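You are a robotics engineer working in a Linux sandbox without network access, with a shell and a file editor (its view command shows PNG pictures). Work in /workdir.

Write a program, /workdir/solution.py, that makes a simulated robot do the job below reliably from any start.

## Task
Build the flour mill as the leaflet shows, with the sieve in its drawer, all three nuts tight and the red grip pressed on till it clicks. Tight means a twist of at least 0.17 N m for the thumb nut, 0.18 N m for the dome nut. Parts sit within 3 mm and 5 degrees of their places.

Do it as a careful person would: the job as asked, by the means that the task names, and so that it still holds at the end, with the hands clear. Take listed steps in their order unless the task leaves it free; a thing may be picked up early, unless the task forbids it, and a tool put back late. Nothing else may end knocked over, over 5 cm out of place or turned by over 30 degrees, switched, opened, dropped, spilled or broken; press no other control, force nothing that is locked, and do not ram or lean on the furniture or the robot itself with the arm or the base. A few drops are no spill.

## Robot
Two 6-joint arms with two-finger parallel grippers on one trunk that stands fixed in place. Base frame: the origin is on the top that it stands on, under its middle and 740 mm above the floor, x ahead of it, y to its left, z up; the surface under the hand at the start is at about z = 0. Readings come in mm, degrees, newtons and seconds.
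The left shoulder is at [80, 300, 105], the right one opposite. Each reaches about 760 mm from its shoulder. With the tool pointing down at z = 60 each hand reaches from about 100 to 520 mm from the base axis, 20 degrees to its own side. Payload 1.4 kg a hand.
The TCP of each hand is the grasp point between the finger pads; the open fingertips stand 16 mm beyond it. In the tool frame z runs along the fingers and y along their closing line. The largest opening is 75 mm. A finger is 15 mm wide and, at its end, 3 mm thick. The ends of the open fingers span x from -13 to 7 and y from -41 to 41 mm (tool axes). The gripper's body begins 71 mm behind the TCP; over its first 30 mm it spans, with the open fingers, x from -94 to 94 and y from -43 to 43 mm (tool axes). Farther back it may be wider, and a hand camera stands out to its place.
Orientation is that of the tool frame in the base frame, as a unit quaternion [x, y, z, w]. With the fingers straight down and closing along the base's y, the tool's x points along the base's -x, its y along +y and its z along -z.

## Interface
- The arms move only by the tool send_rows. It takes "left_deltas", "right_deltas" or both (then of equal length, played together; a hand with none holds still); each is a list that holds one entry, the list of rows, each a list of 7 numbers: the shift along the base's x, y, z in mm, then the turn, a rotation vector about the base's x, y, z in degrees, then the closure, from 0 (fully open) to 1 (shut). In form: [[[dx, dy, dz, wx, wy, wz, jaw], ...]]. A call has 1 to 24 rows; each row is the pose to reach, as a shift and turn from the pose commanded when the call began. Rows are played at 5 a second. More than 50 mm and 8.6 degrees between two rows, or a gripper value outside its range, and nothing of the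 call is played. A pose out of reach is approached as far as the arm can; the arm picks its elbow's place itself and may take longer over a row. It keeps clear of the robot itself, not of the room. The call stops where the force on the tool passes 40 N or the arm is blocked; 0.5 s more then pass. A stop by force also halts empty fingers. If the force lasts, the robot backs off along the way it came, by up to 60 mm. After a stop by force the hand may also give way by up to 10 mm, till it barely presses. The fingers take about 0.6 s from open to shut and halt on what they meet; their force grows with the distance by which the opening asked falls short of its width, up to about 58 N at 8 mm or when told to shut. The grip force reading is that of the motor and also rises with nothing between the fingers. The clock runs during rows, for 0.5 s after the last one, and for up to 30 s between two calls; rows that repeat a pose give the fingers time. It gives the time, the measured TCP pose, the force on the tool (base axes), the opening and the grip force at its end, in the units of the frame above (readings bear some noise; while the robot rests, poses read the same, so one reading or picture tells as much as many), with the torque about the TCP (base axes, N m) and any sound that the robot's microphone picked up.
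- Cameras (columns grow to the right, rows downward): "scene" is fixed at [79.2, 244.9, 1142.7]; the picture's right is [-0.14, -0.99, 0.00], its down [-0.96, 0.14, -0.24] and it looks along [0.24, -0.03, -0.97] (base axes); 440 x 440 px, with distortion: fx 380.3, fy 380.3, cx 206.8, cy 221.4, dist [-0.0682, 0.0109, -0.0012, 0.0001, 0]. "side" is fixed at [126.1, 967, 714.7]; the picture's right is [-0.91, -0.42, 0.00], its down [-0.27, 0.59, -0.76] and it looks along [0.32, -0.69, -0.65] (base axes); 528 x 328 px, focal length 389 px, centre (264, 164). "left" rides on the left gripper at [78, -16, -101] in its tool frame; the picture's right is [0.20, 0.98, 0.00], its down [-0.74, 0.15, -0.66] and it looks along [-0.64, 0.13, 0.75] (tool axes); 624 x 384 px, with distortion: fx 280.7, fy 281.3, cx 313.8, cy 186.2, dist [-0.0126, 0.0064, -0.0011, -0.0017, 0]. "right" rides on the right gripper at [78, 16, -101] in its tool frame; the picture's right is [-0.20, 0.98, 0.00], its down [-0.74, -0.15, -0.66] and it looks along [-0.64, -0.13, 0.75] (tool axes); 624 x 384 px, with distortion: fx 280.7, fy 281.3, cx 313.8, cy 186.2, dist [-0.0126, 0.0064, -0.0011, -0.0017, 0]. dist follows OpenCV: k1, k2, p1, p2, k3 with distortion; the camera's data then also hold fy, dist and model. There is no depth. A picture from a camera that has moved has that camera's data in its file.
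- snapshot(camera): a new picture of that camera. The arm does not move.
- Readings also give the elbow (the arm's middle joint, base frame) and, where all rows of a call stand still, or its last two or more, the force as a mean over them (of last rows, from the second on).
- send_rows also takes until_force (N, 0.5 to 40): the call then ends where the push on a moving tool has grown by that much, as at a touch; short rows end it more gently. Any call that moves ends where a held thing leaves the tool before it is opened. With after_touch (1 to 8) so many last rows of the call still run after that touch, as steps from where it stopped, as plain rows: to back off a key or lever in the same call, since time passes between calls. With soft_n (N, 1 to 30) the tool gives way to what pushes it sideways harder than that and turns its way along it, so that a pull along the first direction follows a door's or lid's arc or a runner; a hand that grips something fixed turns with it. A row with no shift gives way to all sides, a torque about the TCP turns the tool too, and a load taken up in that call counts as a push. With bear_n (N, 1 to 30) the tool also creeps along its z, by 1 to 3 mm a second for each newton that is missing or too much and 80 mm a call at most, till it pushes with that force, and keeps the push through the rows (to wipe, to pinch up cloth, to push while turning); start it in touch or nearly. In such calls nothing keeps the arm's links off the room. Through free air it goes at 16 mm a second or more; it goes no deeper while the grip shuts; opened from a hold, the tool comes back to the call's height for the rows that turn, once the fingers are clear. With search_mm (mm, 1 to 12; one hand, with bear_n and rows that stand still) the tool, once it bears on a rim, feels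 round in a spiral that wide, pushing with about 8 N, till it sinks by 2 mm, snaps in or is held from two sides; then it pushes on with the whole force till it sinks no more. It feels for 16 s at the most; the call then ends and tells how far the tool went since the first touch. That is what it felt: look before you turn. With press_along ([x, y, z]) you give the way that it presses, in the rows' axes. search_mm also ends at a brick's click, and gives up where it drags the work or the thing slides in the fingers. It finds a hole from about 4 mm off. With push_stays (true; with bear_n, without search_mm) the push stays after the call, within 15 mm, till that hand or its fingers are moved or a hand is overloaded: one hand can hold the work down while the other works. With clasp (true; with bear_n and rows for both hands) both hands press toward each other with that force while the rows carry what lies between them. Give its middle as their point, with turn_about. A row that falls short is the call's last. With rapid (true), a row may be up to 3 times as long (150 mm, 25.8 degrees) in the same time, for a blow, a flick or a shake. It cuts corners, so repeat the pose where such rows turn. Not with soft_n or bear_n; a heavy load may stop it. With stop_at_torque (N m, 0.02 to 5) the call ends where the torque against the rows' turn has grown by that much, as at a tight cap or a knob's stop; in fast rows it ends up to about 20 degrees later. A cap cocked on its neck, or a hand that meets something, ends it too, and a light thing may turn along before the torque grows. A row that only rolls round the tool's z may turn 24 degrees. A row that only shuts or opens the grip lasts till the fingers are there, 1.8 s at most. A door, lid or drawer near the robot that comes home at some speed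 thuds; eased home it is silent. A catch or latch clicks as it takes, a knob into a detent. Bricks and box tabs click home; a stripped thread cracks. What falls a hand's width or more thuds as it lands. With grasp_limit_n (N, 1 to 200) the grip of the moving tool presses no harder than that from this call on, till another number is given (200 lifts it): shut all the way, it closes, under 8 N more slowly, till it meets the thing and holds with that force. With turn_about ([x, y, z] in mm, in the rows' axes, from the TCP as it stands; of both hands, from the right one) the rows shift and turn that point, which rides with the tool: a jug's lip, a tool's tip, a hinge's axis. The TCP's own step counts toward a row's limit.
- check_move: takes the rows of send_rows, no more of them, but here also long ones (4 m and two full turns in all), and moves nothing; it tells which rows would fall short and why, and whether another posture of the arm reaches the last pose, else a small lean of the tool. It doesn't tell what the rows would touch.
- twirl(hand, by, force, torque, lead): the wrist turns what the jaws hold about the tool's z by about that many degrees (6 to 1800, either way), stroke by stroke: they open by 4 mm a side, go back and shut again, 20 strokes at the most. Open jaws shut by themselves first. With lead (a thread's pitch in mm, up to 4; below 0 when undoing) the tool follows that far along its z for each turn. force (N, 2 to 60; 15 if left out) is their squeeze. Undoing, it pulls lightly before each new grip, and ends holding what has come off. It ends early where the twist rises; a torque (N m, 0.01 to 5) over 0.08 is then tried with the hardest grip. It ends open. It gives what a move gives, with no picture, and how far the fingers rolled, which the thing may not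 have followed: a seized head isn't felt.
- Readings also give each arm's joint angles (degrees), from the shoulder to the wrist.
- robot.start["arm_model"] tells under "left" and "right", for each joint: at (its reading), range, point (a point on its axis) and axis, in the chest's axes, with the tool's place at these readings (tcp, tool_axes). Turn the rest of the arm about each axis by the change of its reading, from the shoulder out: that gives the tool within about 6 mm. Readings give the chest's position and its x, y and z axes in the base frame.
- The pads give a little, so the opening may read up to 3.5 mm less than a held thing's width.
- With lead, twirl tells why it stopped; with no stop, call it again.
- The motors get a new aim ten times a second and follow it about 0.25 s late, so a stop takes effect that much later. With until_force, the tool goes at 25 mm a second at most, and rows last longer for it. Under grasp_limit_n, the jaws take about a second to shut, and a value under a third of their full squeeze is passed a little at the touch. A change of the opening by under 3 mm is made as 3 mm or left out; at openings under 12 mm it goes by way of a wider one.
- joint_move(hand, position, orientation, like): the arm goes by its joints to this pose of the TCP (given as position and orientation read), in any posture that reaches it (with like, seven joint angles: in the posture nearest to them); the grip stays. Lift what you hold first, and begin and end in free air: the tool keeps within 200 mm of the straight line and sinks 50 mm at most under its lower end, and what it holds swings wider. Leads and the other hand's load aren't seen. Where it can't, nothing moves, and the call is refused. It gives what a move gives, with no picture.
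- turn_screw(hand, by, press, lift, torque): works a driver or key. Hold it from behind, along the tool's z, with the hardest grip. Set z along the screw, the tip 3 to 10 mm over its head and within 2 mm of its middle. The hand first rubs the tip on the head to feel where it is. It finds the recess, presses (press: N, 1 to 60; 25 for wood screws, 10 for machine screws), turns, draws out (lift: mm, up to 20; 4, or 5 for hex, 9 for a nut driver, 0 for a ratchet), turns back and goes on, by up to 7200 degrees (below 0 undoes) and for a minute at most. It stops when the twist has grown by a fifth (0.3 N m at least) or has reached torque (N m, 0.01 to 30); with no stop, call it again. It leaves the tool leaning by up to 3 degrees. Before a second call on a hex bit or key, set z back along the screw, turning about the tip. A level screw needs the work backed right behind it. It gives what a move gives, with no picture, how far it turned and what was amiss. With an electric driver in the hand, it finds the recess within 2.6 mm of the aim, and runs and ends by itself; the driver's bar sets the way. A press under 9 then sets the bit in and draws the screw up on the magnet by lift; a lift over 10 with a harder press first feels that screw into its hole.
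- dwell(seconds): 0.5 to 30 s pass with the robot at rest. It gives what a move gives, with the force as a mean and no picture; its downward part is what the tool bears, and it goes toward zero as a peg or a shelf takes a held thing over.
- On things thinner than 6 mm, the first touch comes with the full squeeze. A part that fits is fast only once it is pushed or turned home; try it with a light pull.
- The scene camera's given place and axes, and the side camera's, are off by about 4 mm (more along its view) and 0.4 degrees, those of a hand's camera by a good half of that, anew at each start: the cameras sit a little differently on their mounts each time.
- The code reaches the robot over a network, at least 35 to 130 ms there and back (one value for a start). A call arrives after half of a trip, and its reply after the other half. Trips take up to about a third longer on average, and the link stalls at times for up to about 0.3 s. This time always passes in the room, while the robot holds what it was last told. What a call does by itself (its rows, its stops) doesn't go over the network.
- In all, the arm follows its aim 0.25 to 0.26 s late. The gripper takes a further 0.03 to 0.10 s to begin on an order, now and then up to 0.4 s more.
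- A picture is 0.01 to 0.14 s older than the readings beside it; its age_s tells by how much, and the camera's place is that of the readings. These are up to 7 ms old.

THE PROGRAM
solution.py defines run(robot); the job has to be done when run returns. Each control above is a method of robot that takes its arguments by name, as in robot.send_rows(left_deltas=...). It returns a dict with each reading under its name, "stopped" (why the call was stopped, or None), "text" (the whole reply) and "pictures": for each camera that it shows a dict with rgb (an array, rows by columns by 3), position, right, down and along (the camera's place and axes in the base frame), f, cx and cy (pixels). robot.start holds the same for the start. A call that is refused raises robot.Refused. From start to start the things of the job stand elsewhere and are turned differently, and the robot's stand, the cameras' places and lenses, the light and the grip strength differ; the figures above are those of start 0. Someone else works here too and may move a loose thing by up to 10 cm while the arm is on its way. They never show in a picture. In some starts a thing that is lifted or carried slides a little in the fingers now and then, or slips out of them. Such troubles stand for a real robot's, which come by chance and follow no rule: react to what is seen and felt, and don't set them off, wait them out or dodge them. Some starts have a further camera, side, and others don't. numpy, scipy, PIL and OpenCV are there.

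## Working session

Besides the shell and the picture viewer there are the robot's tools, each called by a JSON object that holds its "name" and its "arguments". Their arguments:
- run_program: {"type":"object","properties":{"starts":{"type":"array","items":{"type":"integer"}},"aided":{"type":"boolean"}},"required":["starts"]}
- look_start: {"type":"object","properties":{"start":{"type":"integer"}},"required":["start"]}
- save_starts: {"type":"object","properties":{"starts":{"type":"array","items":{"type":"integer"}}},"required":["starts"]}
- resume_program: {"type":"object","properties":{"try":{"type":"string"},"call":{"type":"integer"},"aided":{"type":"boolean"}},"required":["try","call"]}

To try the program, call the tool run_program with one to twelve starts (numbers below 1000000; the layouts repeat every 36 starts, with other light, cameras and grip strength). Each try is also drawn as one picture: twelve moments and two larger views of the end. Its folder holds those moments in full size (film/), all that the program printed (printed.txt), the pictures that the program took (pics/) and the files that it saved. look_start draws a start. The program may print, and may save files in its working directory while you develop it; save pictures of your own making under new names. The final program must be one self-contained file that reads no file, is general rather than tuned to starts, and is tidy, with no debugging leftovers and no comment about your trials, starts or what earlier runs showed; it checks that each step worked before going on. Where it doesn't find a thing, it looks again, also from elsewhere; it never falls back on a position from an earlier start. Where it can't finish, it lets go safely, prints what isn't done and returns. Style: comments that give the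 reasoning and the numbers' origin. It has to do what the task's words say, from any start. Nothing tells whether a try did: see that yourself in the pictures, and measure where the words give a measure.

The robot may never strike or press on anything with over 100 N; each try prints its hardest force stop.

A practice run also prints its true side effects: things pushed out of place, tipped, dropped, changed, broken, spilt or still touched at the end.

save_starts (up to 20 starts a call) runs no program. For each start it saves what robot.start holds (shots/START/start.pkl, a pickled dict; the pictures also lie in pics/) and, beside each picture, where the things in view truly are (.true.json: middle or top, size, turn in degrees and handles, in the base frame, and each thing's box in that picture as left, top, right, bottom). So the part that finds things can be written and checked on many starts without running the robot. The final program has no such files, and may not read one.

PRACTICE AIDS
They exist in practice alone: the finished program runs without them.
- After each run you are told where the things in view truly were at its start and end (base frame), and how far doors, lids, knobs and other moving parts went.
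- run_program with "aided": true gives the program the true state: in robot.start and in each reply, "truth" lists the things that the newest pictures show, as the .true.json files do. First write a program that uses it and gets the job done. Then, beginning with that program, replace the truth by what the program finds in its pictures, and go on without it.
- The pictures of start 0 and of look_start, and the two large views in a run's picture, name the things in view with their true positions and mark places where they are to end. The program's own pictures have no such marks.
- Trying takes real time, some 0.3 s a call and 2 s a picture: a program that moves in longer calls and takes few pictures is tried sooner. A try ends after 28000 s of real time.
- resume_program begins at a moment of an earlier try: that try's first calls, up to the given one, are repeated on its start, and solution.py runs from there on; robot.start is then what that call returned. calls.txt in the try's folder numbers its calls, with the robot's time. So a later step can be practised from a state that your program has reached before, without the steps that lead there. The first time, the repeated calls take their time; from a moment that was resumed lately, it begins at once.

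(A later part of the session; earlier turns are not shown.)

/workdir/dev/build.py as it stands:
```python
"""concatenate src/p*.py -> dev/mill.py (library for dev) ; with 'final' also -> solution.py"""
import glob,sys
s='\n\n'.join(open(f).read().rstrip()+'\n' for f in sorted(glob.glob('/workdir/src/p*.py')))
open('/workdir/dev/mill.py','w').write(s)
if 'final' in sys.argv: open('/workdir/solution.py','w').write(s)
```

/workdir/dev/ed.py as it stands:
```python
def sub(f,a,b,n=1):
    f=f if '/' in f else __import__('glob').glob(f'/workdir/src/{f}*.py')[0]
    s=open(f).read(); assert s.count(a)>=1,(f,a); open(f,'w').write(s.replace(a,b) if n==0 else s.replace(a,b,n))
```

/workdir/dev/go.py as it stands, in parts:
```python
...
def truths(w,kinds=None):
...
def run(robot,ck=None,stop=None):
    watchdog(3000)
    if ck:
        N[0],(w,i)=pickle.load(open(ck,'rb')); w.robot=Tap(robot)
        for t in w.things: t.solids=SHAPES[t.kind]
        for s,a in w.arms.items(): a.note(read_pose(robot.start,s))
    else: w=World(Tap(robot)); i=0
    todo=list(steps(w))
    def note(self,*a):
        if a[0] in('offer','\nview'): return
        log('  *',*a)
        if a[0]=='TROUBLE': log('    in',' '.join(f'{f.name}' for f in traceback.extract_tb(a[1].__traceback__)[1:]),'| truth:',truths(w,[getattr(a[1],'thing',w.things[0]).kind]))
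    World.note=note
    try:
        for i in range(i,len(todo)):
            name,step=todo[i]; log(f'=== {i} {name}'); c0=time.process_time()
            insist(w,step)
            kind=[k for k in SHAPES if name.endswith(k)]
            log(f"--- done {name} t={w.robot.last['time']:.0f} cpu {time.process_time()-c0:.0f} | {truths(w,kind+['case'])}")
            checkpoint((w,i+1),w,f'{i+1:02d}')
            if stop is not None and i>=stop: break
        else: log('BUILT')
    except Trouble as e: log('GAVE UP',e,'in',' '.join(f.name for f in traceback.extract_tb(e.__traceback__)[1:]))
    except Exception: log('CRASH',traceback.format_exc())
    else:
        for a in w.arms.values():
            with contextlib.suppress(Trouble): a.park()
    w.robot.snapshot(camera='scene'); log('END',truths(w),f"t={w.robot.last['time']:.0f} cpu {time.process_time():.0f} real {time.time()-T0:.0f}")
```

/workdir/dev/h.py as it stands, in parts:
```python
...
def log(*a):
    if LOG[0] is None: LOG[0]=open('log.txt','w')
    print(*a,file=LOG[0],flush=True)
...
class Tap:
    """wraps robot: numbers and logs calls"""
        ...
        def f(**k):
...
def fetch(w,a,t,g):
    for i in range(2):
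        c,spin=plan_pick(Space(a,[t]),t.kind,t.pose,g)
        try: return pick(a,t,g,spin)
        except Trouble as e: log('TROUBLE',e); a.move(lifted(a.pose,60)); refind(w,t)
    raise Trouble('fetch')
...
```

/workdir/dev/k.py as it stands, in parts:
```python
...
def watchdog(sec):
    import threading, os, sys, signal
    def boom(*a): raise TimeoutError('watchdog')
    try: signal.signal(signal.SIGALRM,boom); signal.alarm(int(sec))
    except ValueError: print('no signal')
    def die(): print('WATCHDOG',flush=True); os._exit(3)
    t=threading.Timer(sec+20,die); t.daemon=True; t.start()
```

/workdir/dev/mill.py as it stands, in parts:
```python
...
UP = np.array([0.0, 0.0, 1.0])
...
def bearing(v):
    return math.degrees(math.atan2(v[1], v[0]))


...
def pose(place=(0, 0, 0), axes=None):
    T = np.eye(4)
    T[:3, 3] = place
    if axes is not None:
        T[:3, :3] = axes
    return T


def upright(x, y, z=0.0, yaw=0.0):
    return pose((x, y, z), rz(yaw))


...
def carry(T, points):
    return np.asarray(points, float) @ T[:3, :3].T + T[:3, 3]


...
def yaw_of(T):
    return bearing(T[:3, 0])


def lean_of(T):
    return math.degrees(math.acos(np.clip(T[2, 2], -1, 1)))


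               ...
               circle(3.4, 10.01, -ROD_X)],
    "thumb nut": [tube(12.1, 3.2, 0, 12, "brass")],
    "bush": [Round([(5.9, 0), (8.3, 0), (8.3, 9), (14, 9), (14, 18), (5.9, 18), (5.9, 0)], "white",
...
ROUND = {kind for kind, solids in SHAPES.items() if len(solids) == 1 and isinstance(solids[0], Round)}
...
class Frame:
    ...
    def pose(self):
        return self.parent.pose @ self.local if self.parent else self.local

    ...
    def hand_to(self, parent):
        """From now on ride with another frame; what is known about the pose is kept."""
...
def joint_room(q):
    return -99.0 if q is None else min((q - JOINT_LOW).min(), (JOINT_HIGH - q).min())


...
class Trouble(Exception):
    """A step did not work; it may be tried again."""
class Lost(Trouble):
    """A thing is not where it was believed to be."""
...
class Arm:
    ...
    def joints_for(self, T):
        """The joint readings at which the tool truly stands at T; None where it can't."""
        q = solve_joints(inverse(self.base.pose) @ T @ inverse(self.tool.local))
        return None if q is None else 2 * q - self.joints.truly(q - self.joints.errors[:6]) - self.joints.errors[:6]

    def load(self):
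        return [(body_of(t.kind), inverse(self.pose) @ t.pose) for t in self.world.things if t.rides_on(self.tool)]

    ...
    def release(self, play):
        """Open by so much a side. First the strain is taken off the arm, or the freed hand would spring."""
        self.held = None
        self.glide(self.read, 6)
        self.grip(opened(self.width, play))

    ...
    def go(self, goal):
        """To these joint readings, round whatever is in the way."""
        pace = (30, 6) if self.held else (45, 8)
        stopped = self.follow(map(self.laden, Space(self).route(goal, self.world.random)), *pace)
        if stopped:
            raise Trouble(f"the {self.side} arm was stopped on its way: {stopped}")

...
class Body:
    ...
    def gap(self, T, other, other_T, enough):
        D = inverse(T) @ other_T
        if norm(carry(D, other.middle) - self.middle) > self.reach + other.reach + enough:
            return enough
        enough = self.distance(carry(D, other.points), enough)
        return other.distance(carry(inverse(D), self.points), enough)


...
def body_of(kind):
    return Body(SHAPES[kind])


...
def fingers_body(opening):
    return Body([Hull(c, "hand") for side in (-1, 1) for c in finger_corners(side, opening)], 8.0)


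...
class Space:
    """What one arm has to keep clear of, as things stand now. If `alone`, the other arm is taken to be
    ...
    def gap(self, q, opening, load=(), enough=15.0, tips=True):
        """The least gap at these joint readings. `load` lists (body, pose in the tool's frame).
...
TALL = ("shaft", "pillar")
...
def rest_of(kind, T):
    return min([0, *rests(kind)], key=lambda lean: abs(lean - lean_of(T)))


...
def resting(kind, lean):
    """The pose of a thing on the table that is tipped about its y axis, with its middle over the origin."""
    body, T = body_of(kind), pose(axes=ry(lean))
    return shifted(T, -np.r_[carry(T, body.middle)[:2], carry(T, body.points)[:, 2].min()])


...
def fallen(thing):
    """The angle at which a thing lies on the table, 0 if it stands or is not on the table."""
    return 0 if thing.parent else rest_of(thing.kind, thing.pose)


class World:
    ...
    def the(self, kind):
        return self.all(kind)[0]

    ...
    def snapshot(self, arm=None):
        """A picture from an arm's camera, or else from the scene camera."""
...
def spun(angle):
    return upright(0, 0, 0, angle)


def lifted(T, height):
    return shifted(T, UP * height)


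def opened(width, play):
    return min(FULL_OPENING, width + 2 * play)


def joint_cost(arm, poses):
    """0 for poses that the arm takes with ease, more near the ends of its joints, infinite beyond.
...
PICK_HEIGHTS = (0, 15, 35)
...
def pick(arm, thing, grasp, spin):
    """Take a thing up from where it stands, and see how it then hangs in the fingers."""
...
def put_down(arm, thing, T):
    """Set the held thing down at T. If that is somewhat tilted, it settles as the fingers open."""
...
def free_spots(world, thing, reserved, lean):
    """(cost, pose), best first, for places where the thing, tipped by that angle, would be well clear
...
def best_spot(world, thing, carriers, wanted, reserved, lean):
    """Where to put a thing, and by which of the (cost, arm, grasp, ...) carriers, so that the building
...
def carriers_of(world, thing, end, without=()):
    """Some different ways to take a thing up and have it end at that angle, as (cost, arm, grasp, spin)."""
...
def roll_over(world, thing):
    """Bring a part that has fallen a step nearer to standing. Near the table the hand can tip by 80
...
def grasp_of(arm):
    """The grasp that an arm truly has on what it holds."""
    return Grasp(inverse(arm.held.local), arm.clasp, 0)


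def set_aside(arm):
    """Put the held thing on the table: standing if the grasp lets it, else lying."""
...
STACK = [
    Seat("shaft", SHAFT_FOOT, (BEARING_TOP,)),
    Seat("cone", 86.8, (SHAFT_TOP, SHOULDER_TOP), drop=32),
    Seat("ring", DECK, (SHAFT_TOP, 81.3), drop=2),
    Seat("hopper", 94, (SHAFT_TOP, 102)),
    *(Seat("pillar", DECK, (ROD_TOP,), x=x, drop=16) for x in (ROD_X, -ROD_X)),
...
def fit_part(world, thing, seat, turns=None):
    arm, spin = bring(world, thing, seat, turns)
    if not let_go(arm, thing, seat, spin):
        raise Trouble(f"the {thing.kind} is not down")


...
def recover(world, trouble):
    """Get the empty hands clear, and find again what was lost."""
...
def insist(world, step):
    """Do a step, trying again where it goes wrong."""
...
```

```bash
cd /workdir; export PYTHONPATH=$PYTHONPATH:/workdir/tmp:/workdir/dev:/workdir/src OMP_NUM_THREADS=1; cat > tmp/e3.py <<'EOF'
from ed import sub
sub('p60','''    x, y, _ = carry(T, body_of(kind).middle)
    return upright(x, y, 0, bearing(T[:3, 1]) - 90) @ resting(kind, rest_of(kind, T))''','''    (x, y, _), lean = carry(T, body_of(kind).middle), rest_of(kind, T)
    return upright(x, y, 0, bearing(T[:3, 2]) if lean else yaw_of(T)) @ resting(kind, lean)''')
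sub('p70','''    choices = []
    for spin in spins(kind) if kind in ROUND and abs(T[2, 2]) > 0.995 else (0,):
        cost, qs = joint_cost(space.arm, [lifted(T @ spun(spin) @ grasp.pose, h) for h in PICK_HEIGHTS])
        choices.append((cost, (spin, qs)))
    opening, leeway = opened(grasp.width, 8), space.arm.world.leeway
''','''    choices, turns = [], spins(kind) if kind in ROUND else (0,)
    opening, leeway = opened(grasp.width, 8), space.arm.world.leeway
    if kind in ROUND and abs(T[2, 2]) < 0.995:  # turning about a tipped axis takes one finger toward the table
        turns = [0] + [spin for spin in (-30, -15, 15, 30)
                       if carry(T @ spun(spin) @ grasp.pose, fingers_body(round(opening)).points)[:, 2].min() > 2]
    for spin in turns:
        cost, qs = joint_cost(space.arm, [lifted(T @ spun(spin) @ grasp.pose, h) for h in PICK_HEIGHTS])
        choices.append((cost, (spin, qs)))
''')
EOF
python tmp/e3.py; python dev/build.py
cat > dev/drop.py <<'EOF'
"""dev: drop parts on purpose and practise finding and righting them"""
from h import *
import h, go, mill
PLANS={0:['cone*','thumb nut','grip'],1:['bush*','ring*'],2:['hopper*','dome nut*'],3:['site','shaft','pillar'],4:['grip*','spacer','cone'],5:['site','pillar','shaft']}
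def tell(w,t):
    w.robot.snapshot(camera='scene'); m=carry(t.pose,body_of(t.kind).middle)
    log('   ## est',t.kind,m,'lean %.0f dir %.0f'%(lean_of(t.pose),bearing(t.pose[:3,2])),'| truth',go.truths(w,[t.kind]))
def forget(w,t):
    t.hand_to(None); t.known=False; recover(w,Lost(t)); tell(w,t)
def drop(w,t):
    arm=mill.fetch(w,t,lambda *_:0); g=grasp_of(arm); sp=Space(arm,[t],alone=True)
    for th in (70,55,40):
        for c,T in free_spots(w,t,(),th):
            q=arm.joints_for(lifted(T,50)@g.pose)
            if joint_room(q)>4 and sp.gap(q,75,arm.load())>12:
                arm.go(q); arm.release(15); log('   ## dropped',t.kind,th); return forget(w,t)
    raise Trouble('no drop pose')
def flip(w,t):
    for end in (170,160,150):
        cs=carriers_of(w,t,end)
        if cs:
            T,(_,arm,grasp,spin)=best_spot(w,t,cs,[],(),end); pick(arm,t,grasp,spin); put_down(arm,t,T); log('   ## flipped'); return forget(w,t)
    log('   ## no flip')
def right(w,t):
    for _ in range(5):
        if not fallen(t): break
        roll_over(w,t); tell(w,t)
def run(robot):
    watchdog(2400); w=World(Tap(robot)); n=int(os.getcwd().split('start')[-1])
    def note(self,*a):
        if a[0] in('\nview',) or a[0]=='offer' and not on: return
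        log('  *',*a)
        if a[0]=='TROUBLE': log('    in',' '.join(f'{f.name}' for f in traceback.extract_tb(a[1].__traceback__)[1:]),'| truth:',go.truths(w,[getattr(a[1],'thing',w.things[0]).kind]))
    World.note=note; on=False
    _loc=mill.locate
    def loc(world,views,things,any_way_up=False):
        if any_way_up:
            r,p=world.robot,world.lastpic; world.robot=world.lastpic=None
            pickle.dump((world,views,things),open(f'loc_{N[0]:04d}.pkl','wb')); world.robot=r
        return _loc(world,views,things,any_way_up)
    mill.locate=loc
    insist(w,survey); on=True
    for name in PLANS[n%6]:
        try:
            log('===',name,f"t={w.robot.last['time']:.0f}")
            if name=='site': insist(w,make_site); continue
            t=w.the(name.strip('*'))
            insist(w,lambda w: drop(w,t))
            if name.endswith('*') and 0<fallen(t)<180: insist(w,lambda w: flip(w,t) if 0<fallen(t)<180 else None)
            if t.kind in TALL: insist(w,lambda w: fit_part(w,t,[s for s in STACK if s.kind==t.kind][0]))
            else: insist(w,lambda w: right(w,t))
            log('--- done',name); tell(w,t)
        except Trouble as e:
            log('GAVE UP',e,'in',' '.join(f.name for f in traceback.extract_tb(e.__traceback__)[1:]))
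            for a in w.arms.values():
                with contextlib.suppress(Trouble):
                    if a.held: set_aside(a)
        except Exception: log('CRASH',traceback.format_exc()); break
    log('END',f"t={w.robot.last['time']:.0f} cpu {time.process_time():.0f} real {time.time()-T0:.0f}")
EOF
cat solution.py; cat > solution.py <<'EOF'
import sys
sys.path.insert(0, '/workdir/dev')
import drop
def run(robot):
    drop.run(robot)
EOF
python -c "import drop"; df -h /workdir | tail -1
```

```text
import sys; sys.path.insert(0,'/workdir/dev')
import go
def run(robot): go.run(robot)
/dev/vda        252G  4.4G   77G   6% /
```

{"name": "run_program", "arguments": {"starts": [12,13,14,15,16,17], "aided": true}}

```text
start 12: the program ran to its end; ended at 834 s after 358 calls; force stops 0; side effects: none; picture: runs/048_start12/film.png
truly, at the start (base frame, mm): mill case middle [411.0, 136.0, 85.0], turned -107.0 degrees; flour drawer middle [217.0, 243.0, 24.0], turned 18.0 degrees; flour sieve middle [422.0, 304.0, 10.0], turned -74.0 degrees; mill shaft middle [476.0, -26.0, 72.0], turned -94.0 degrees; grinding cone middle [250.0, -24.0, 13.0], turned -49.0 degrees; grinding ring middle [191.0, 95.0, 14.0], turned -177.0 degrees; mill hopper middle [541.0, -176.0, 23.0], turned -76.0 degrees; pillar middle [365.0, -18.0, 41.0], turned -94.0 degrees; pillar middle [420.0, -22.0, 41.0], turned -94.0 degrees; bridge bar middle [243.0, 412.0, 5.0], turned 5.0 degrees; bearing bush middle [112.0, 78.0, 9.0], turned 176.0 degrees; copper spacer middle [188.0, -135.0, 5.0], turned -31.0 degrees; crank middle [469.0, 437.0, 12.0], turned -111.0 degrees; thumb nut middle [290.0, -81.0, 6.0], turned 77.0 degrees; thumb nut middle [352.0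, -106.0, 6.0], turned 102.0 degrees; dome nut middle [103.0, -136.0, 12.0], turned -136.0 degrees
truly, at the end (base frame, mm): mill case middle [411.0, 136.0, 85.0], turned -107.0 degrees; flour drawer middle [217.0, 243.0, 24.0], turned 18.0 degrees; flour sieve middle [422.0, 304.0, 10.0], turned -74.0 degrees; mill shaft middle [476.0, -26.0, 72.0], turned -94.0 degrees; grinding cone middle [231.0, 5.0, 13.0], turned 161.0 degrees; grinding ring middle [191.0, 95.0, 14.0], turned -177.0 degrees; mill hopper middle [541.0, -176.0, 23.0], turned -76.0 degrees; pillar middle [365.0, -18.0, 41.0], turned -94.0 degrees; pillar middle [420.0, -22.0, 41.0], turned -94.0 degrees; bridge bar middle [243.0, 412.0, 5.0], turned 5.0 degrees; bearing bush middle [112.0, 78.0, 9.0], turned 176.0 degrees; copper spacer middle [188.0, -135.0, 5.0], turned -31.0 degrees; crank middle [469.0, 437.0, 12.0], turned -111.0 degrees; thumb nut middle [370.0, 425.0, 6.0], turned -113.0 degrees; thumb nut middle [352.0, -106.0, 6.0], turned 102.0 degrees; dome nut middle [103.0, -136.0, 12.0], turned -136.0 degrees
Trying again: the cone does not stand where it was put.
Trying again: no clear way.
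Trying again: the grip has slipped out of the fingers.

start 13: the program ran to its end; ended at 267 s after 110 calls; force stops 0; side effects: none; picture: runs/048_start13/film.png
truly, at the start (base frame, mm): mill case middle [389.0, 351.0, 85.0], turned -111.0 degrees; flour drawer middle [181.0, 463.0, 24.0], turned -84.0 degrees; flour sieve middle [416.0, 546.0, 10.0], turned -2.0 degrees; mill shaft middle [471.0, 200.0, 72.0], turned -90.0 degrees; grinding cone middle [244.0, 110.0, 13.0], turned 117.0 degrees; grinding ring middle [529.0, 66.0, 14.0], turned 60.0 degrees; mill hopper middle [214.0, 298.0, 23.0], turned 32.0 degrees; pillar middle [359.0, 200.0, 41.0], turned -90.0 degrees; pillar middle [415.0, 200.0, 41.0], turned -90.0 degrees; bridge bar middle [230.0, 638.0, 5.0], turned -149.0 degrees; bearing bush middle [425.0, 58.0, 9.0], turned -134.0 degrees; copper spacer middle [460.0, -18.0, 5.0], turned 78.0 degrees; crank middle [461.0, 662.0, 12.0], turned 42.0 degrees; thumb nut middle [361.0, 96.0, 6.0], turned 36.0 degrees; thumb nut middle [103.0, 59.0, 6.0], turned -66.0 degrees; dome nut middle [302.0, 109.0, 12.0], turned -86.0 degrees
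truly, at the end (base frame, mm): mill case middle [389.0, 351.0, 85.0], turned -111.0 degrees; flour drawer middle [181.0, 463.0, 24.0], turned -84.0 degrees; flour sieve middle [416.0, 546.0, 10.0], turned -2.0 degrees; mill shaft middle [471.0, 200.0, 72.0], turned -90.0 degrees; grinding cone middle [244.0, 110.0, 13.0], turned 117.0 degrees; grinding ring middle [336.0, 557.0, 14.0], turned -133.0 degrees; mill hopper middle [214.0, 298.0, 23.0], turned 32.0 degrees; pillar middle [359.0, 200.0, 41.0], turned -90.0 degrees; pillar middle [415.0, 200.0, 41.0], turned -90.0 degrees; bridge bar middle [230.0, 638.0, 5.0], turned -149.0 degrees; bearing bush middle [278.0, 36.0, 9.0], turned -1.0 degrees; copper spacer middle [460.0, -18.0, 5.0], turned 78.0 degrees; crank middle [461.0, 662.0, 12.0], turned 42.0 degrees; thumb nut middle [361.0, 96.0, 6.0], turned 36.0 degrees; thumb nut middle [103.0, 59.0, 6.0], turned -66.0 degrees; dome nut middle [302.0, 109.0, 12.0], turned -86.0 degrees

start 14: the program ran to its end; ended at 297 s after 114 calls; force stops 0; side effects: none; picture: runs/048_start14/film.png
truly, at the start (base frame, mm): mill case middle [403.0, 31.0, 85.0], turned -96.0 degrees; flour drawer middle [238.0, 230.0, 24.0], turned -83.0 degrees; flour sieve middle [409.0, 199.0, 10.0], turned -42.0 degrees; mill shaft middle [463.0, -118.0, 72.0], turned -91.0 degrees; grinding cone middle [73.0, -71.0, 13.0], turned 122.0 degrees; grinding ring middle [218.0, 82.0, 14.0], turned 27.0 degrees; mill hopper middle [592.0, -282.0, 23.0], turned 80.0 degrees; pillar middle [351.0, -116.0, 41.0], turned -91.0 degrees; pillar middle [407.0, -117.0, 41.0], turned -91.0 degrees; bridge bar middle [315.0, 346.0, 5.0], turned -169.0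 degrees; bearing bush middle [275.0, -106.0, 9.0], turned 96.0 degrees; copper spacer middle [385.0, -306.0, 5.0], turned -22.0 degrees; crank middle [520.0, 341.0, 12.0], turned 47.0 degrees; thumb nut middle [122.0, -196.0, 6.0], turned 0.0 degrees; thumb nut middle [254.0, -170.0, 6.0], turned -76.0 degrees; dome nut middle [196.0, -167.0, 12.0], turned 87.0 degrees
truly, at the end (base frame, mm): mill case middle [403.0, 31.0, 85.0], turned -96.0 degrees; flour drawer middle [238.0, 230.0, 24.0], turned -83.0 degrees; flour sieve middle [409.0, 199.0, 10.0], turned -42.0 degrees; mill shaft middle [463.0, -118.0, 72.0], turned -91.0 degrees; grinding cone middle [73.0, -71.0, 13.0], turned 122.0 degrees; grinding ring middle [218.0, 82.0, 14.0], turned 27.0 degrees; mill hopper middle [113.0, 37.0, 23.0], turned 36.0 degrees; pillar middle [351.0, -116.0, 41.0], turned -91.0 degrees; pillar middle [407.0, -117.0, 41.0], turned -91.0 degrees; bridge bar middle [315.0, 346.0, 5.0], turned -169.0 degrees; bearing bush middle [275.0, -106.0, 9.0], turned 96.0 degrees; copper spacer middle [385.0, -306.0, 5.0], turned -22.0 degrees; crank middle [520.0, 341.0, 12.0], turned 47.0 degrees; thumb nut middle [122.0, -196.0, 6.0], turned 0.0 degrees; thumb nut middle [254.0, -170.0, 6.0], turned -76.0 degrees; dome nut middle [158.0, -54.0, 12.0], turned 103.0 degrees

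start 15: the program ran to its end; ended at 563 s after 282 calls; force stops 0; side effects: none; picture: runs/048_start15/film.png
truly, at the start (base frame, mm): mill case middle [338.0, 54.0, 85.0], turned 64.0 degrees; flour drawer middle [260.0, 240.0, 24.0], turned -88.0 degrees; flour sieve middle [460.0, 215.0, 10.0], turned -90.0 degrees; mill shaft middle [475.0, -136.0, 72.0], turned -100.0 degrees; grinding cone middle [164.0, -26.0, 13.0], turned 163.0 degrees; grinding ring middle [243.0, -136.0, 14.0], turned 80.0 degrees; mill hopper middle [477.0, -278.0, 23.0], turned -16.0 degrees; pillar middle [364.0, -117.0, 41.0], turned -100.0 degrees; pillar middle [420.0, -126.0, 41.0], turned -100.0 degrees; bridge bar middle [313.0, 349.0, 5.0], turned -14.0 degrees; bearing bush middle [180.0, 79.0, 9.0], turned -1.0 degrees; copper spacer middle [158.0, 132.0, 5.0], turned 164.0 degrees; crank middle [473.0, 295.0, 12.0], turned -7.0 degrees; thumb nut middle [165.0, -185.0, 6.0], turned -167.0 degrees; thumb nut middle [141.0, -281.0, 6.0], turned 106.0 degrees; dome nut middle [572.0, -290.0, 12.0], turned 84.0 degrees
truly, at the end (base frame, mm): mill case middle [320.0, 49.0, 85.0], turned -180.0 degrees; flour drawer middle [260.0, 240.0, 24.0], turned -88.0 degrees; flour sieve middle [460.0, 215.0, 10.0], turned -90.0 degrees; mill shaft middle [320.0, 49.0, 132.0], turned -163.0 degrees; grinding cone middle [164.0, -26.0, 13.0], turned 163.0 degrees; grinding ring middle [243.0, -136.0, 14.0], turned 80.0 degrees; mill hopper middle [477.0, -278.0, 23.0], turned -16.0 degrees; pillar middle [264.0, 48.0, 110.0], turned 167.0 degrees; pillar middle [419.0, -125.0, 41.0], turned -100.0 degrees; bridge bar middle [313.0, 349.0, 5.0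], turned -14.0 degrees; bearing bush middle [180.0, 79.0, 9.0], turned -1.0 degrees; copper spacer middle [158.0, 132.0, 5.0], turned 164.0 degrees; crank middle [473.0, 295.0, 12.0], turned -7.0 degrees; thumb nut middle [165.0, -185.0, 6.0], turned -167.0 degrees; thumb nut middle [141.0, -281.0, 6.0], turned 106.0 degrees; dome nut middle [572.0, -290.0, 12.0], turned 84.0 degrees
Trying again: the pillar does not go on.
Trying again: the pillar does not go on.
Trying again: the pillar does not go on.
Trying again: the pillar does not go on.

start 16: the program ran to its end; ended at 690 s after 275 calls; force stops 0; side effects: ml cone is still touched; picture: runs/048_start16/film.png
truly, at the start (base frame, mm): mill case middle [355.0, 382.0, 85.0], turned -99.0 degrees; flour drawer middle [253.0, 572.0, 24.0], turned -97.0 degrees; flour sieve middle [401.0, 549.0, 10.0], turned -90.0 degrees; mill shaft middle [404.0, 254.0, 72.0], turned -90.0 degrees; grinding cone middle [218.0, 279.0, 13.0], turned 136.0 degrees; grinding ring middle [168.0, 371.0, 14.0], turned 135.0 degrees; mill hopper middle [363.0, 73.0, 23.0], turned -107.0 degrees; pillar middle [292.0, 254.0, 41.0], turned -90.0 degrees; pillar middle [348.0, 254.0, 41.0], turned -90.0 degrees; bridge bar middle [199.0, 696.0, 5.0], turned -10.0 degrees; bearing bush middle [52.0, 460.0, 9.0], turned 42.0 degrees; copper spacer middle [82.0, 46.0, 5.0], turned 13.0 degrees; crank middle [555.0, 685.0, 12.0], turned -153.0 degrees; thumb nut middle [114.0, 95.0, 6.0], turned 79.0 degrees; thumb nut middle [194.0, 102.0, 6.0], turned 14.0 degrees; dome nut middle [251.0, 170.0, 12.0], turned -124.0 degrees
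truly, at the end (base frame, mm): mill case middle [342.0, 414.0, 85.0], turned -117.0 degrees; flour drawer middle [253.0, 572.0, 24.0], turned -97.0 degrees; flour sieve middle [401.0, 549.0, 10.0], turned -90.0 degrees; mill shaft middle [404.0, 254.0, 72.0], turned -90.0 degrees; grinding cone middle [127.0, 462.0, 71.0], turned -137.0 degrees; grinding ring middle [168.0, 371.0, 14.0], turned 135.0 degrees; mill hopper middle [362.0, 70.0, 23.0], turned -107.0 degrees; pillar middle [292.0, 254.0, 41.0], turned -90.0 degrees; pillar middle [348.0, 254.0, 41.0], turned -90.0 degrees; bridge bar middle [199.0, 696.0, 5.0], turned -10.0 degrees; bearing bush middle [59.0, 465.0, 9.0], turned 53.0 degrees; copper spacer middle [211.0, 454.0, 5.0], turned -175.0 degrees; crank middle [555.0, 685.0, 12.0], turned -153.0 degrees; thumb nut middle [114.0, 95.0, 6.0], turned 79.0 degrees; thumb nut middle [194.0, 102.0, 6.0], turned 14.0 degrees; dome nut middle [251.0, 170.0, 12.0], turned -124.0 degrees
Trying again: the left arm was stopped on its way: left hand out of reach, approached as far as the arm can.
Trying again: no clear way.
Trying again: the fingers met something over the grip.
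Trying again: the left arm was stopped on its way: stopped in row 18 (left hand): the arm was blocked (forearm on something outside); the commanded pose is now the measured one.

start 17: the program ran to its end; ended at 601 s after 296 calls; force stops 0; side effects: none; picture: runs/048_start17/film.png
truly, at the start (base frame, mm): mill case middle [419.0, 346.0, 85.0], turned -83.0 degrees; flour drawer middle [159.0, 502.0, 24.0], turned -35.0 degrees; flour sieve middle [425.0, 518.0, 10.0], turned -66.0 degrees; mill shaft middle [435.0, 191.0, 72.0], turned -92.0 degrees; grinding cone middle [174.0, 298.0, 13.0], turned 127.0 degrees; grinding ring middle [363.0, 36.0, 14.0], turned 162.0 degrees; mill hopper middle [473.0, 40.0, 23.0], turned 166.0 degrees; pillar middle [323.0, 195.0, 41.0], turned -92.0 degrees; pillar middle [379.0, 193.0, 41.0], turned -92.0 degrees; bridge bar middle [400.0, 673.0, 5.0], turned 180.0 degrees; bearing bush middle [470.0, 124.0, 9.0], turned -180.0 degrees; copper spacer middle [274.0, 126.0, 5.0], turned -63.0 degrees; crank middle [545.0, 623.0, 12.0], turned -1.0 degrees; thumb nut middle [289.0, 391.0, 6.0], turned -137.0 degrees; thumb nut middle [295.0, 340.0, 6.0], turned -76.0 degrees; dome nut middle [252.0, 274.0, 12.0], turned 158.0 degrees
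truly, at the end (base frame, mm): mill case middle [367.0, 334.0, 85.0], turned -124.0 degrees; flour drawer middle [159.0, 502.0, 24.0], turned -35.0 degrees; flour sieve middle [425.0, 518.0, 10.0], turned -66.0 degrees; mill shaft middle [471.0, 195.0, 7.0], turned 17.0 degrees; grinding cone middle [174.0, 298.0, 13.0], turned 127.0 degrees; grinding ring middle [363.0, 36.0, 14.0], turned 162.0 degrees; mill hopper middle [473.0, 40.0, 23.0], turned 166.0 degrees; pillar middle [337.0, 288.0, 110.0], turned -58.0 degrees; pillar middle [377.0, 193.0, 41.0], turned -92.0 degrees; bridge bar middle [400.0, 673.0, 5.0], turned 180.0 degrees; bearing bush middle [470.0, 124.0, 9.0], turned -180.0 degrees; copper spacer middle [274.0, 126.0, 5.0], turned -63.0 degrees; crank middle [545.0, 623.0, 12.0], turned -1.0 degrees; thumb nut middle [278.0, 575.0, 6.0], turned -37.0 degrees; thumb nut middle [355.0, 114.0, 6.0], turned -137.0 degrees; dome nut middle [252.0, 274.0, 12.0], turned 158.0 degrees
Trying again: the thumb nut is not between the fingers.
Trying again: the shaft has slipped out of the fingers.
Trying again: the shaft is not where it was.
Trying again: neither hand gets at the shaft.
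Trying again: neither hand gets at the shaft.
Trying again: neither hand gets at the shaft.
Trying again: neither hand gets at the shaft.
Trying again: neither hand gets at the shaft.
Trying again: neither hand gets at the shaft.
```

```bash
cd /workdir; for s in 12 13 14; do echo "#### $s"; awk '/^=== /{p=1} p' runs/048_start$s/log.txt | grep -E "^===|##|TROUBLE|^    in|GAVE|CRASH|^END|\* (took|found|spot)|^---" | cut -c1-230; done
```

```text
#### 12
=== cone* t=45
   ## dropped cone 70
  * took cone 2.82 114
  * took cone 3.29 114
  * found cone [153.8 -16.4  20.8] moved 17 lean 114
   ## est cone [164.  -10.7  15.3] lean 115 dir 29 | truth cone at [165.0, -7.0, 15.0] y-175.0 t114
  * spot cone left [151.1 -22. ] -240 3.1 lean 170
   ## flipped
  * took cone 1.49 0
  * took cone 1.8 114
  * found cone [149.7 -12.   21.8] moved 10 lean 114
   ## est cone [149.4 -23.4  15.5] lean 119 dir -91 | truth 
  * spot cone right [136.  -23.4] -210 7.4 lean 32
  * TROUBLE the cone does not stand where it was put
    in <lambda> right roll_over put_down | truth: cone at [120.0, -14.0, 15.0] y-150.0 t113
  * took cone 2.7 114
  * took cone 3.17 114
  * found cone [129.4 -25.9  20.2] moved 7 lean 114
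  * spot cone left [175.9 -10.3] -240 7.1 lean 114
   ## est cone [170.8   2.1  15.3] lean 113 dir 125 | truth cone at [171.0, 7.0, 15.0] y-164.0 t114
  * spot cone left [225.4  -2.6] 30 3.2 lean 24
   ## est cone [230.7   0.7  13. ] lean 0 dir -24 | truth cone at [231.0, 5.0, 13.0] y161.0 t0
--- done cone*
   ## est cone [230.7   0.7  13. ] lean 0 dir -24 | truth cone at [231.0, 5.0, 13.0] y161.0 t0
=== thumb nut t=417
   ## dropped thumb nut 70
  * took thumb nut 2.1 90
  * took thumb nut 2.6 90
  * found thumb nut [147.4   3.3  12. ] moved 26 lean 90
   ## est thumb nut [142.3   0.2  12.1] lean 89 dir -149 | truth thumb nut at [144.0, 4.0, 12.0] y121.0 t90; thumb nut at [352.0, -106.0, 6.0] y102.0 t0
  * spot thumb nut left [153.   -5.2] -240 5.3 lean 90
  * TROUBLE no clear way
    in <lambda> right roll_over relay pick take_hold reach_for travel go route | truth: 
  * spot thumb nut left [153.   -5.2] -240 5.3 lean 90
   ## est thumb nut [149.7  -0.6  12.1] lean 91 dir 119 | truth thumb nut at [150.0, 4.0, 12.0] y30.0 t90; thumb nut at [352.0, -106.0, 6.0] y102.0 t0
  * spot thumb nut left [369.6 420.7] -60 2.6 lean 8
   ## est thumb nut [370.1 420.5   6. ] lean 0 dir -20 | truth thumb nut at [370.0, 425.0, 6.0] y-113.0 t180; thumb nut at [352.0, -106.0, 6.0] y102.0 t0
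--- done thumb nut
   ## est thumb nut [370.1 420.5   6. ] lean 0 dir -20 | truth thumb nut at [370.0, 425.0, 6.0] y-113.0 t180; thumb nut at [352.0, -106.0, 6.0] y102.0 t0
=== grip t=656
   ## dropped grip 70
  * took grip 3.05 79.6
  * took grip 3.62 79.6
  * found grip [202.8  54.5  11.3] moved 108 lean 79.6
   ## est grip [194.7  38.2  14.5] lean 80 dir -116 | truth 
  * spot grip left [130. -20.] -75 4.4 lean 0
  * TROUBLE the grip has slipped out of the fingers
    in <lambda> right roll_over pick withdraw move glide send | truth: 
  * took grip 3.64 79.6
  * took grip 3.74 79.6
  * found grip [208.8  57.8  11.7] moved 7 lean 79.6
  * spot grip right [130. -60.] -195 6.1 lean 0
   ## est grip [130.1 -60.5  18.5] lean 0 dir 36 | truth 
--- done grip
   ## est grip [130.1 -60.5  18.5] lean 0 dir 36 | truth 
END t=834 cpu 381 real 921
#### 13
=== bush* t=45
   ## dropped bush 70
  * took bush 3.02 57.7
  * took bush 3.09 57.7
  * found bush [234.    8.8   7.4] moved 10 lean 57.7
   ## est bush [227.2   4.9  11.9] lean 60 dir -151 | truth bush at [232.0, 5.0, 12.0] y-69.0 t60
   ## no flip
  * spot bush left [270.  40.] -75 2.7 lean 0
   ## est bush [273.5  36.4   9. ] lean 0 dir 95 | truth bush at [278.0, 36.0, 9.0] y-1.0 t0
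--- done bush*
   ## est bush [273.5  36.4   9. ] lean 0 dir 95 | truth bush at [278.0, 36.0, 9.0] y-1.0 t0
=== ring* t=191
   ## dropped ring 70
  * took ring 2.27 0
  * took ring 1.96 0
  * found ring [326.2 557.   -0. ] moved 33 lean 0
   ## est ring [326.2 557.   14. ] lean 0 dir -169 | truth ring at [336.0, 557.0, 14.0] y-133.0 t0
--- done ring*
   ## est ring [326.2 557.   14. ] lean 0 dir -169 | truth ring at [336.0, 557.0, 14.0] y-133.0 t0
END t=261 cpu 117 real 398
#### 14
=== hopper* t=46
   ## dropped hopper 70
  * took hopper 2.83 0
  * took hopper 3.37 0
  * found hopper [107.7  33.5   0. ] moved 48 lean 0
   ## est hopper [107.7  33.5  23. ] lean 0 dir 109 | truth hopper at [113.0, 37.0, 23.0] y36.0 t0
--- done hopper*
   ## est hopper [107.7  33.5  23. ] lean 0 dir 109 | truth hopper at [113.0, 37.0, 23.0] y36.0 t0
=== dome nut* t=139
   ## dropped dome nut 70
  * took dome nut 1.53 90
  * took dome nut 1.94 90
  * found dome nut [220.4  37.5  12.2] moved 75 lean 90
   ## est dome nut [215.2  27.6  12.7] lean 87 dir -118 | truth dome nut at [222.0, 30.0, 13.0] y151.0 t90
   ## no flip
  * spot dome nut right [151.5 -60.8] -240 8.4 lean 8
   ## est dome nut [152.2 -56.7  11.2] lean 0 dir -38 | truth dome nut at [158.0, -54.0, 12.0] y103.0 t0
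--- done dome nut*
   ## est dome nut [152.2 -56.7  11.2] lean 0 dir -38 | truth dome nut at [158.0, -54.0, 12.0] y103.0 t0
END t=296 cpu 125 real 434
```

```bash
cd /workdir; for s in 15 16 17; do echo "#### $s"; awk '/^=== /{p=1} p' runs/048_start$s/log.txt | grep -E "^===|##|TROUBLE|^    in|GAVE|CRASH|^END|\* (took|found|spot|way)|^---" | cut -c1-230; done
```

```text
#### 15
=== site t=46
=== shaft t=144
  * way shaft 1.6 left 40 [0.0]
   ## dropped shaft 70
  * took shaft 1.23 92.5
  * took shaft 1.32 92.5
  * found shaft [374.8 278.7  10.2] moved 6 lean 92.5
   ## est shaft [373.3 211.3   7.3] lean 92 dir -91 | truth shaft at [378.0, 212.0, 7.0] y177.0 t92
  * way shaft inf left None [np.float64(2.4)]
  * spot shaft left [370.  152.6] 90 9.5 lean 92.5
  * way shaft 4.4 left 67 [np.float64(2.4)]
--- done shaft
   ## est shaft [316.   46.1 132.8] lean 0 dir 68 | truth shaft rel(0,0,65) y17 t0
=== pillar t=317
  * way pillar 0.0 left 30 [0.0]
   ## dropped pillar 70
  * took pillar 2.96 90
  * took pillar 3.6 90
  * found pillar [449.5 100.7   8.6] moved 52 lean 90
   ## est pillar [446.7  64.8   8.5] lean 90 dir -94 | truth pillar at [451.0, 68.0, 9.0] y-4.0 t90; pillar at [419.0, -125.0, 41.0] y-100.0 t0
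  * way pillar 8.5 right 60 [np.float64(2.9)]
  * TROUBLE the pillar does not go on
    in <lambda> fit_part bring lower | truth: 
  * TROUBLE the pillar does not go on
    in <lambda> fit_part bring lower | truth: 
  * TROUBLE the pillar does not go on
    in <lambda> fit_part bring lower | truth: 
  * TROUBLE the pillar does not go on
    in <lambda> fit_part bring lower | truth: 
--- done pillar
   ## est pillar [259.3  45.2 110.7] lean 0 dir -151 | truth pillar rel(56,1,74) y-13 t180; pillar at [419.0, -125.0, 41.0] y-100.0 t0
END t=563 cpu 177 real 634
#### 16
=== grip* t=45
  * way grip 0.9 left 35 [0.0]
   ## dropped grip 70
  * took grip 1.38 0
  * took grip 1.91 180
  * found grip [ 63.1 438.2  37. ] moved 165 lean 180
   ## est grip [ 63.1 438.2  18.5] lean 180 dir -166 | truth 
  * spot grip left [130. 520.] -90 21.9 lean 180
  * TROUBLE the left arm was stopped on its way: left hand out of reach, approached as far as the arm can
    in <lambda> right roll_over relay pick take_hold reach_for travel go | truth: 
  * spot grip left [194.8 468.8] -35 10.5 lean 108
  * TROUBLE no clear way
    in <lambda> right roll_over pick take_hold reach_for travel go route | truth: 
  * spot grip left [332.4 180. ] 0 7.4 lean 108
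  * TROUBLE the fingers met something over the grip
    in <lambda> right roll_over pick take_hold reach_for | truth: 
  * spot grip left [331.8 180. ] 0 6.8 lean 100
   ## est grip [350.4 183.3  14.6] lean 81 dir 1 | truth 
  * spot grip left [130.  594.9] 90 3.0 lean 16
   ## est grip [130.7 594.7  18.5] lean 0 dir 34 | truth 
--- done grip*
   ## est grip [130.7 594.7  18.5] lean 0 dir 34 | truth 
=== spacer t=321
  * way spacer 1.5 left 35 [0.0]
   ## dropped spacer 70
  * took spacer 2.91 90
  * took spacer 3.36 90
  * found spacer [365.3 169.9  12.8] moved 14 lean 90
   ## est spacer [367.6 173.8  12.7] lean 90 dir 59 | truth spacer at [369.0, 168.0, 13.0] y-31.0 t90
  * spot spacer right [150.   35.5] 90 8.4 lean 90
   ## est spacer [150.8  41.3  12.7] lean 88 dir 89 | truth spacer at [151.0, 35.0, 13.0] y0.0 t90
  * spot spacer left [208.8 460.7] -30 8.6 lean 16
   ## est spacer [208.3 460.1   4.5] lean 0 dir 114 | truth spacer at [211.0, 454.0, 5.0] y-175.0 t180
--- done spacer
   ## est spacer [208.3 460.1   4.5] lean 0 dir 114 | truth spacer at [211.0, 454.0, 5.0] y-175.0 t180
=== cone t=536
  * way cone 1.4 left 35 [0.0]
   ## dropped cone 70
  * took cone 2.74 180
  * took cone 2.73 180
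  * found cone [389.8 129.2  26. ] moved 46 lean 180
   ## est cone [389.8 129.2  13. ] lean 180 dir 130 | truth cone at [392.0, 123.0, 13.0] y-151.0 t180
  * spot cone left [259.7  94.1] 30 5.6 lean 114
   ## est cone [272.7  99.6  15.3] lean 113 dir 33 | truth cone at [273.0, 92.0, 15.0] y148.0 t114
  * spot cone left [137.2 475.8] -198 10.3 lean 40
  * TROUBLE the left arm was stopped on its way: stopped in row 18 (left hand): the arm was blocked (forearm on something outside); the commanded pose is now the measured one
    in <lambda> right roll_over put_down travel go | truth: 
--- done cone
   ## est cone [121.2 467.5  68.7] lean 39 dir 151 | truth cone at [127.0, 462.0, 71.0] y-137.0 t39
END t=690 cpu 294 real 799
#### 17
=== site t=46
  * spot thumb nut left [290. 580.] 75 1.4 lean 0
  * TROUBLE the thumb nut is not between the fingers
    in make_site relay pick take_hold shut_on | truth: thumb nut at [320.0, 438.0, 6.0] y-127.0 t0; thumb nut at [295.0, 340.0, 6.0] y-76.0 t0
  * took thumb nut 3.19 0
  * took thumb nut 3.54 0
  * found thumb nut [313.5 442.3  -0. ] moved 58 lean 0
  * spot thumb nut left [270. 580.] 45 2.4 lean 0
  * spot thumb nut left [350. 120.] -45 1.6 lean 0
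=== pillar t=262
  * way pillar 0.1 left 30 [0.0]
   ## dropped pillar 70
  * took pillar 3.32 90
  * took pillar 3.5 90
  * found pillar [274.3 536.4   8.6] moved 69 lean 90
   ## est pillar [304.2 516.4   8.5] lean 90 dir -34 | truth pillar at [312.0, 511.0, 9.0] y-124.0 t90; pillar at [379.0, 193.0, 41.0] y-92.0 t0
  * way pillar inf left None [np.float64(1.9)]
  * spot pillar left [212.  348.8] 60 5.9 lean 90
  * way pillar 2.9 left 65 [np.float64(2.0)]
--- done pillar
   ## est pillar [330.  293.4 108.9] lean 0 dir 10 | truth pillar rel(55,1,74) y66 t180; pillar at [379.0, 193.0, 41.0] y-92.0 t0
=== shaft t=427
  * way shaft 0.0 left 25 [0.0]
  * TROUBLE the shaft has slipped out of the fingers
    in <lambda> drop go follow send | truth: shaft at [486.0, 198.0, 10.0] y-169.0 t95
  * took shaft 1.18 92.5
  * took shaft 1.15 92.5
  * found shaft [ 264.6 -245.7   10.4] moved 633 lean 92.5
  * way shaft 4.1 right 67 [1.2]
  * TROUBLE the shaft is not where it was
    in <lambda> drop fetch pick take_hold reach_for | truth: shaft at [471.0, 195.0, 7.0] y17.0 t92
  * took shaft 0.99 92.5
  * took shaft 0.86 92.5
  * found shaft [ 505.  -132.6   10.4] moved 266 lean 92.5
  * way shaft inf left None [1.2]
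  * TROUBLE neither hand gets at the shaft
    in <lambda> drop fetch relay | truth: 
  * way shaft inf left None [1.2]
  * TROUBLE neither hand gets at the shaft
    in <lambda> drop fetch relay | truth: 
  * way shaft inf left None [1.2]
  * TROUBLE neither hand gets at the shaft
    in <lambda> drop fetch relay | truth: 
  * way shaft inf left None [1.2]
  * TROUBLE neither hand gets at the shaft
    in <lambda> drop fetch relay | truth: 
  * way shaft inf left None [1.2]
  * TROUBLE neither hand gets at the shaft
    in <lambda> drop fetch relay | truth: 
  * way shaft inf left None [1.2]
  * TROUBLE neither hand gets at the shaft
    in <lambda> drop fetch relay | truth: 
  * way shaft inf left None [1.2]
GAVE UP neither hand gets at the shaft in insist <lambda> drop fetch relay
END t=601 cpu 216 real 678
```

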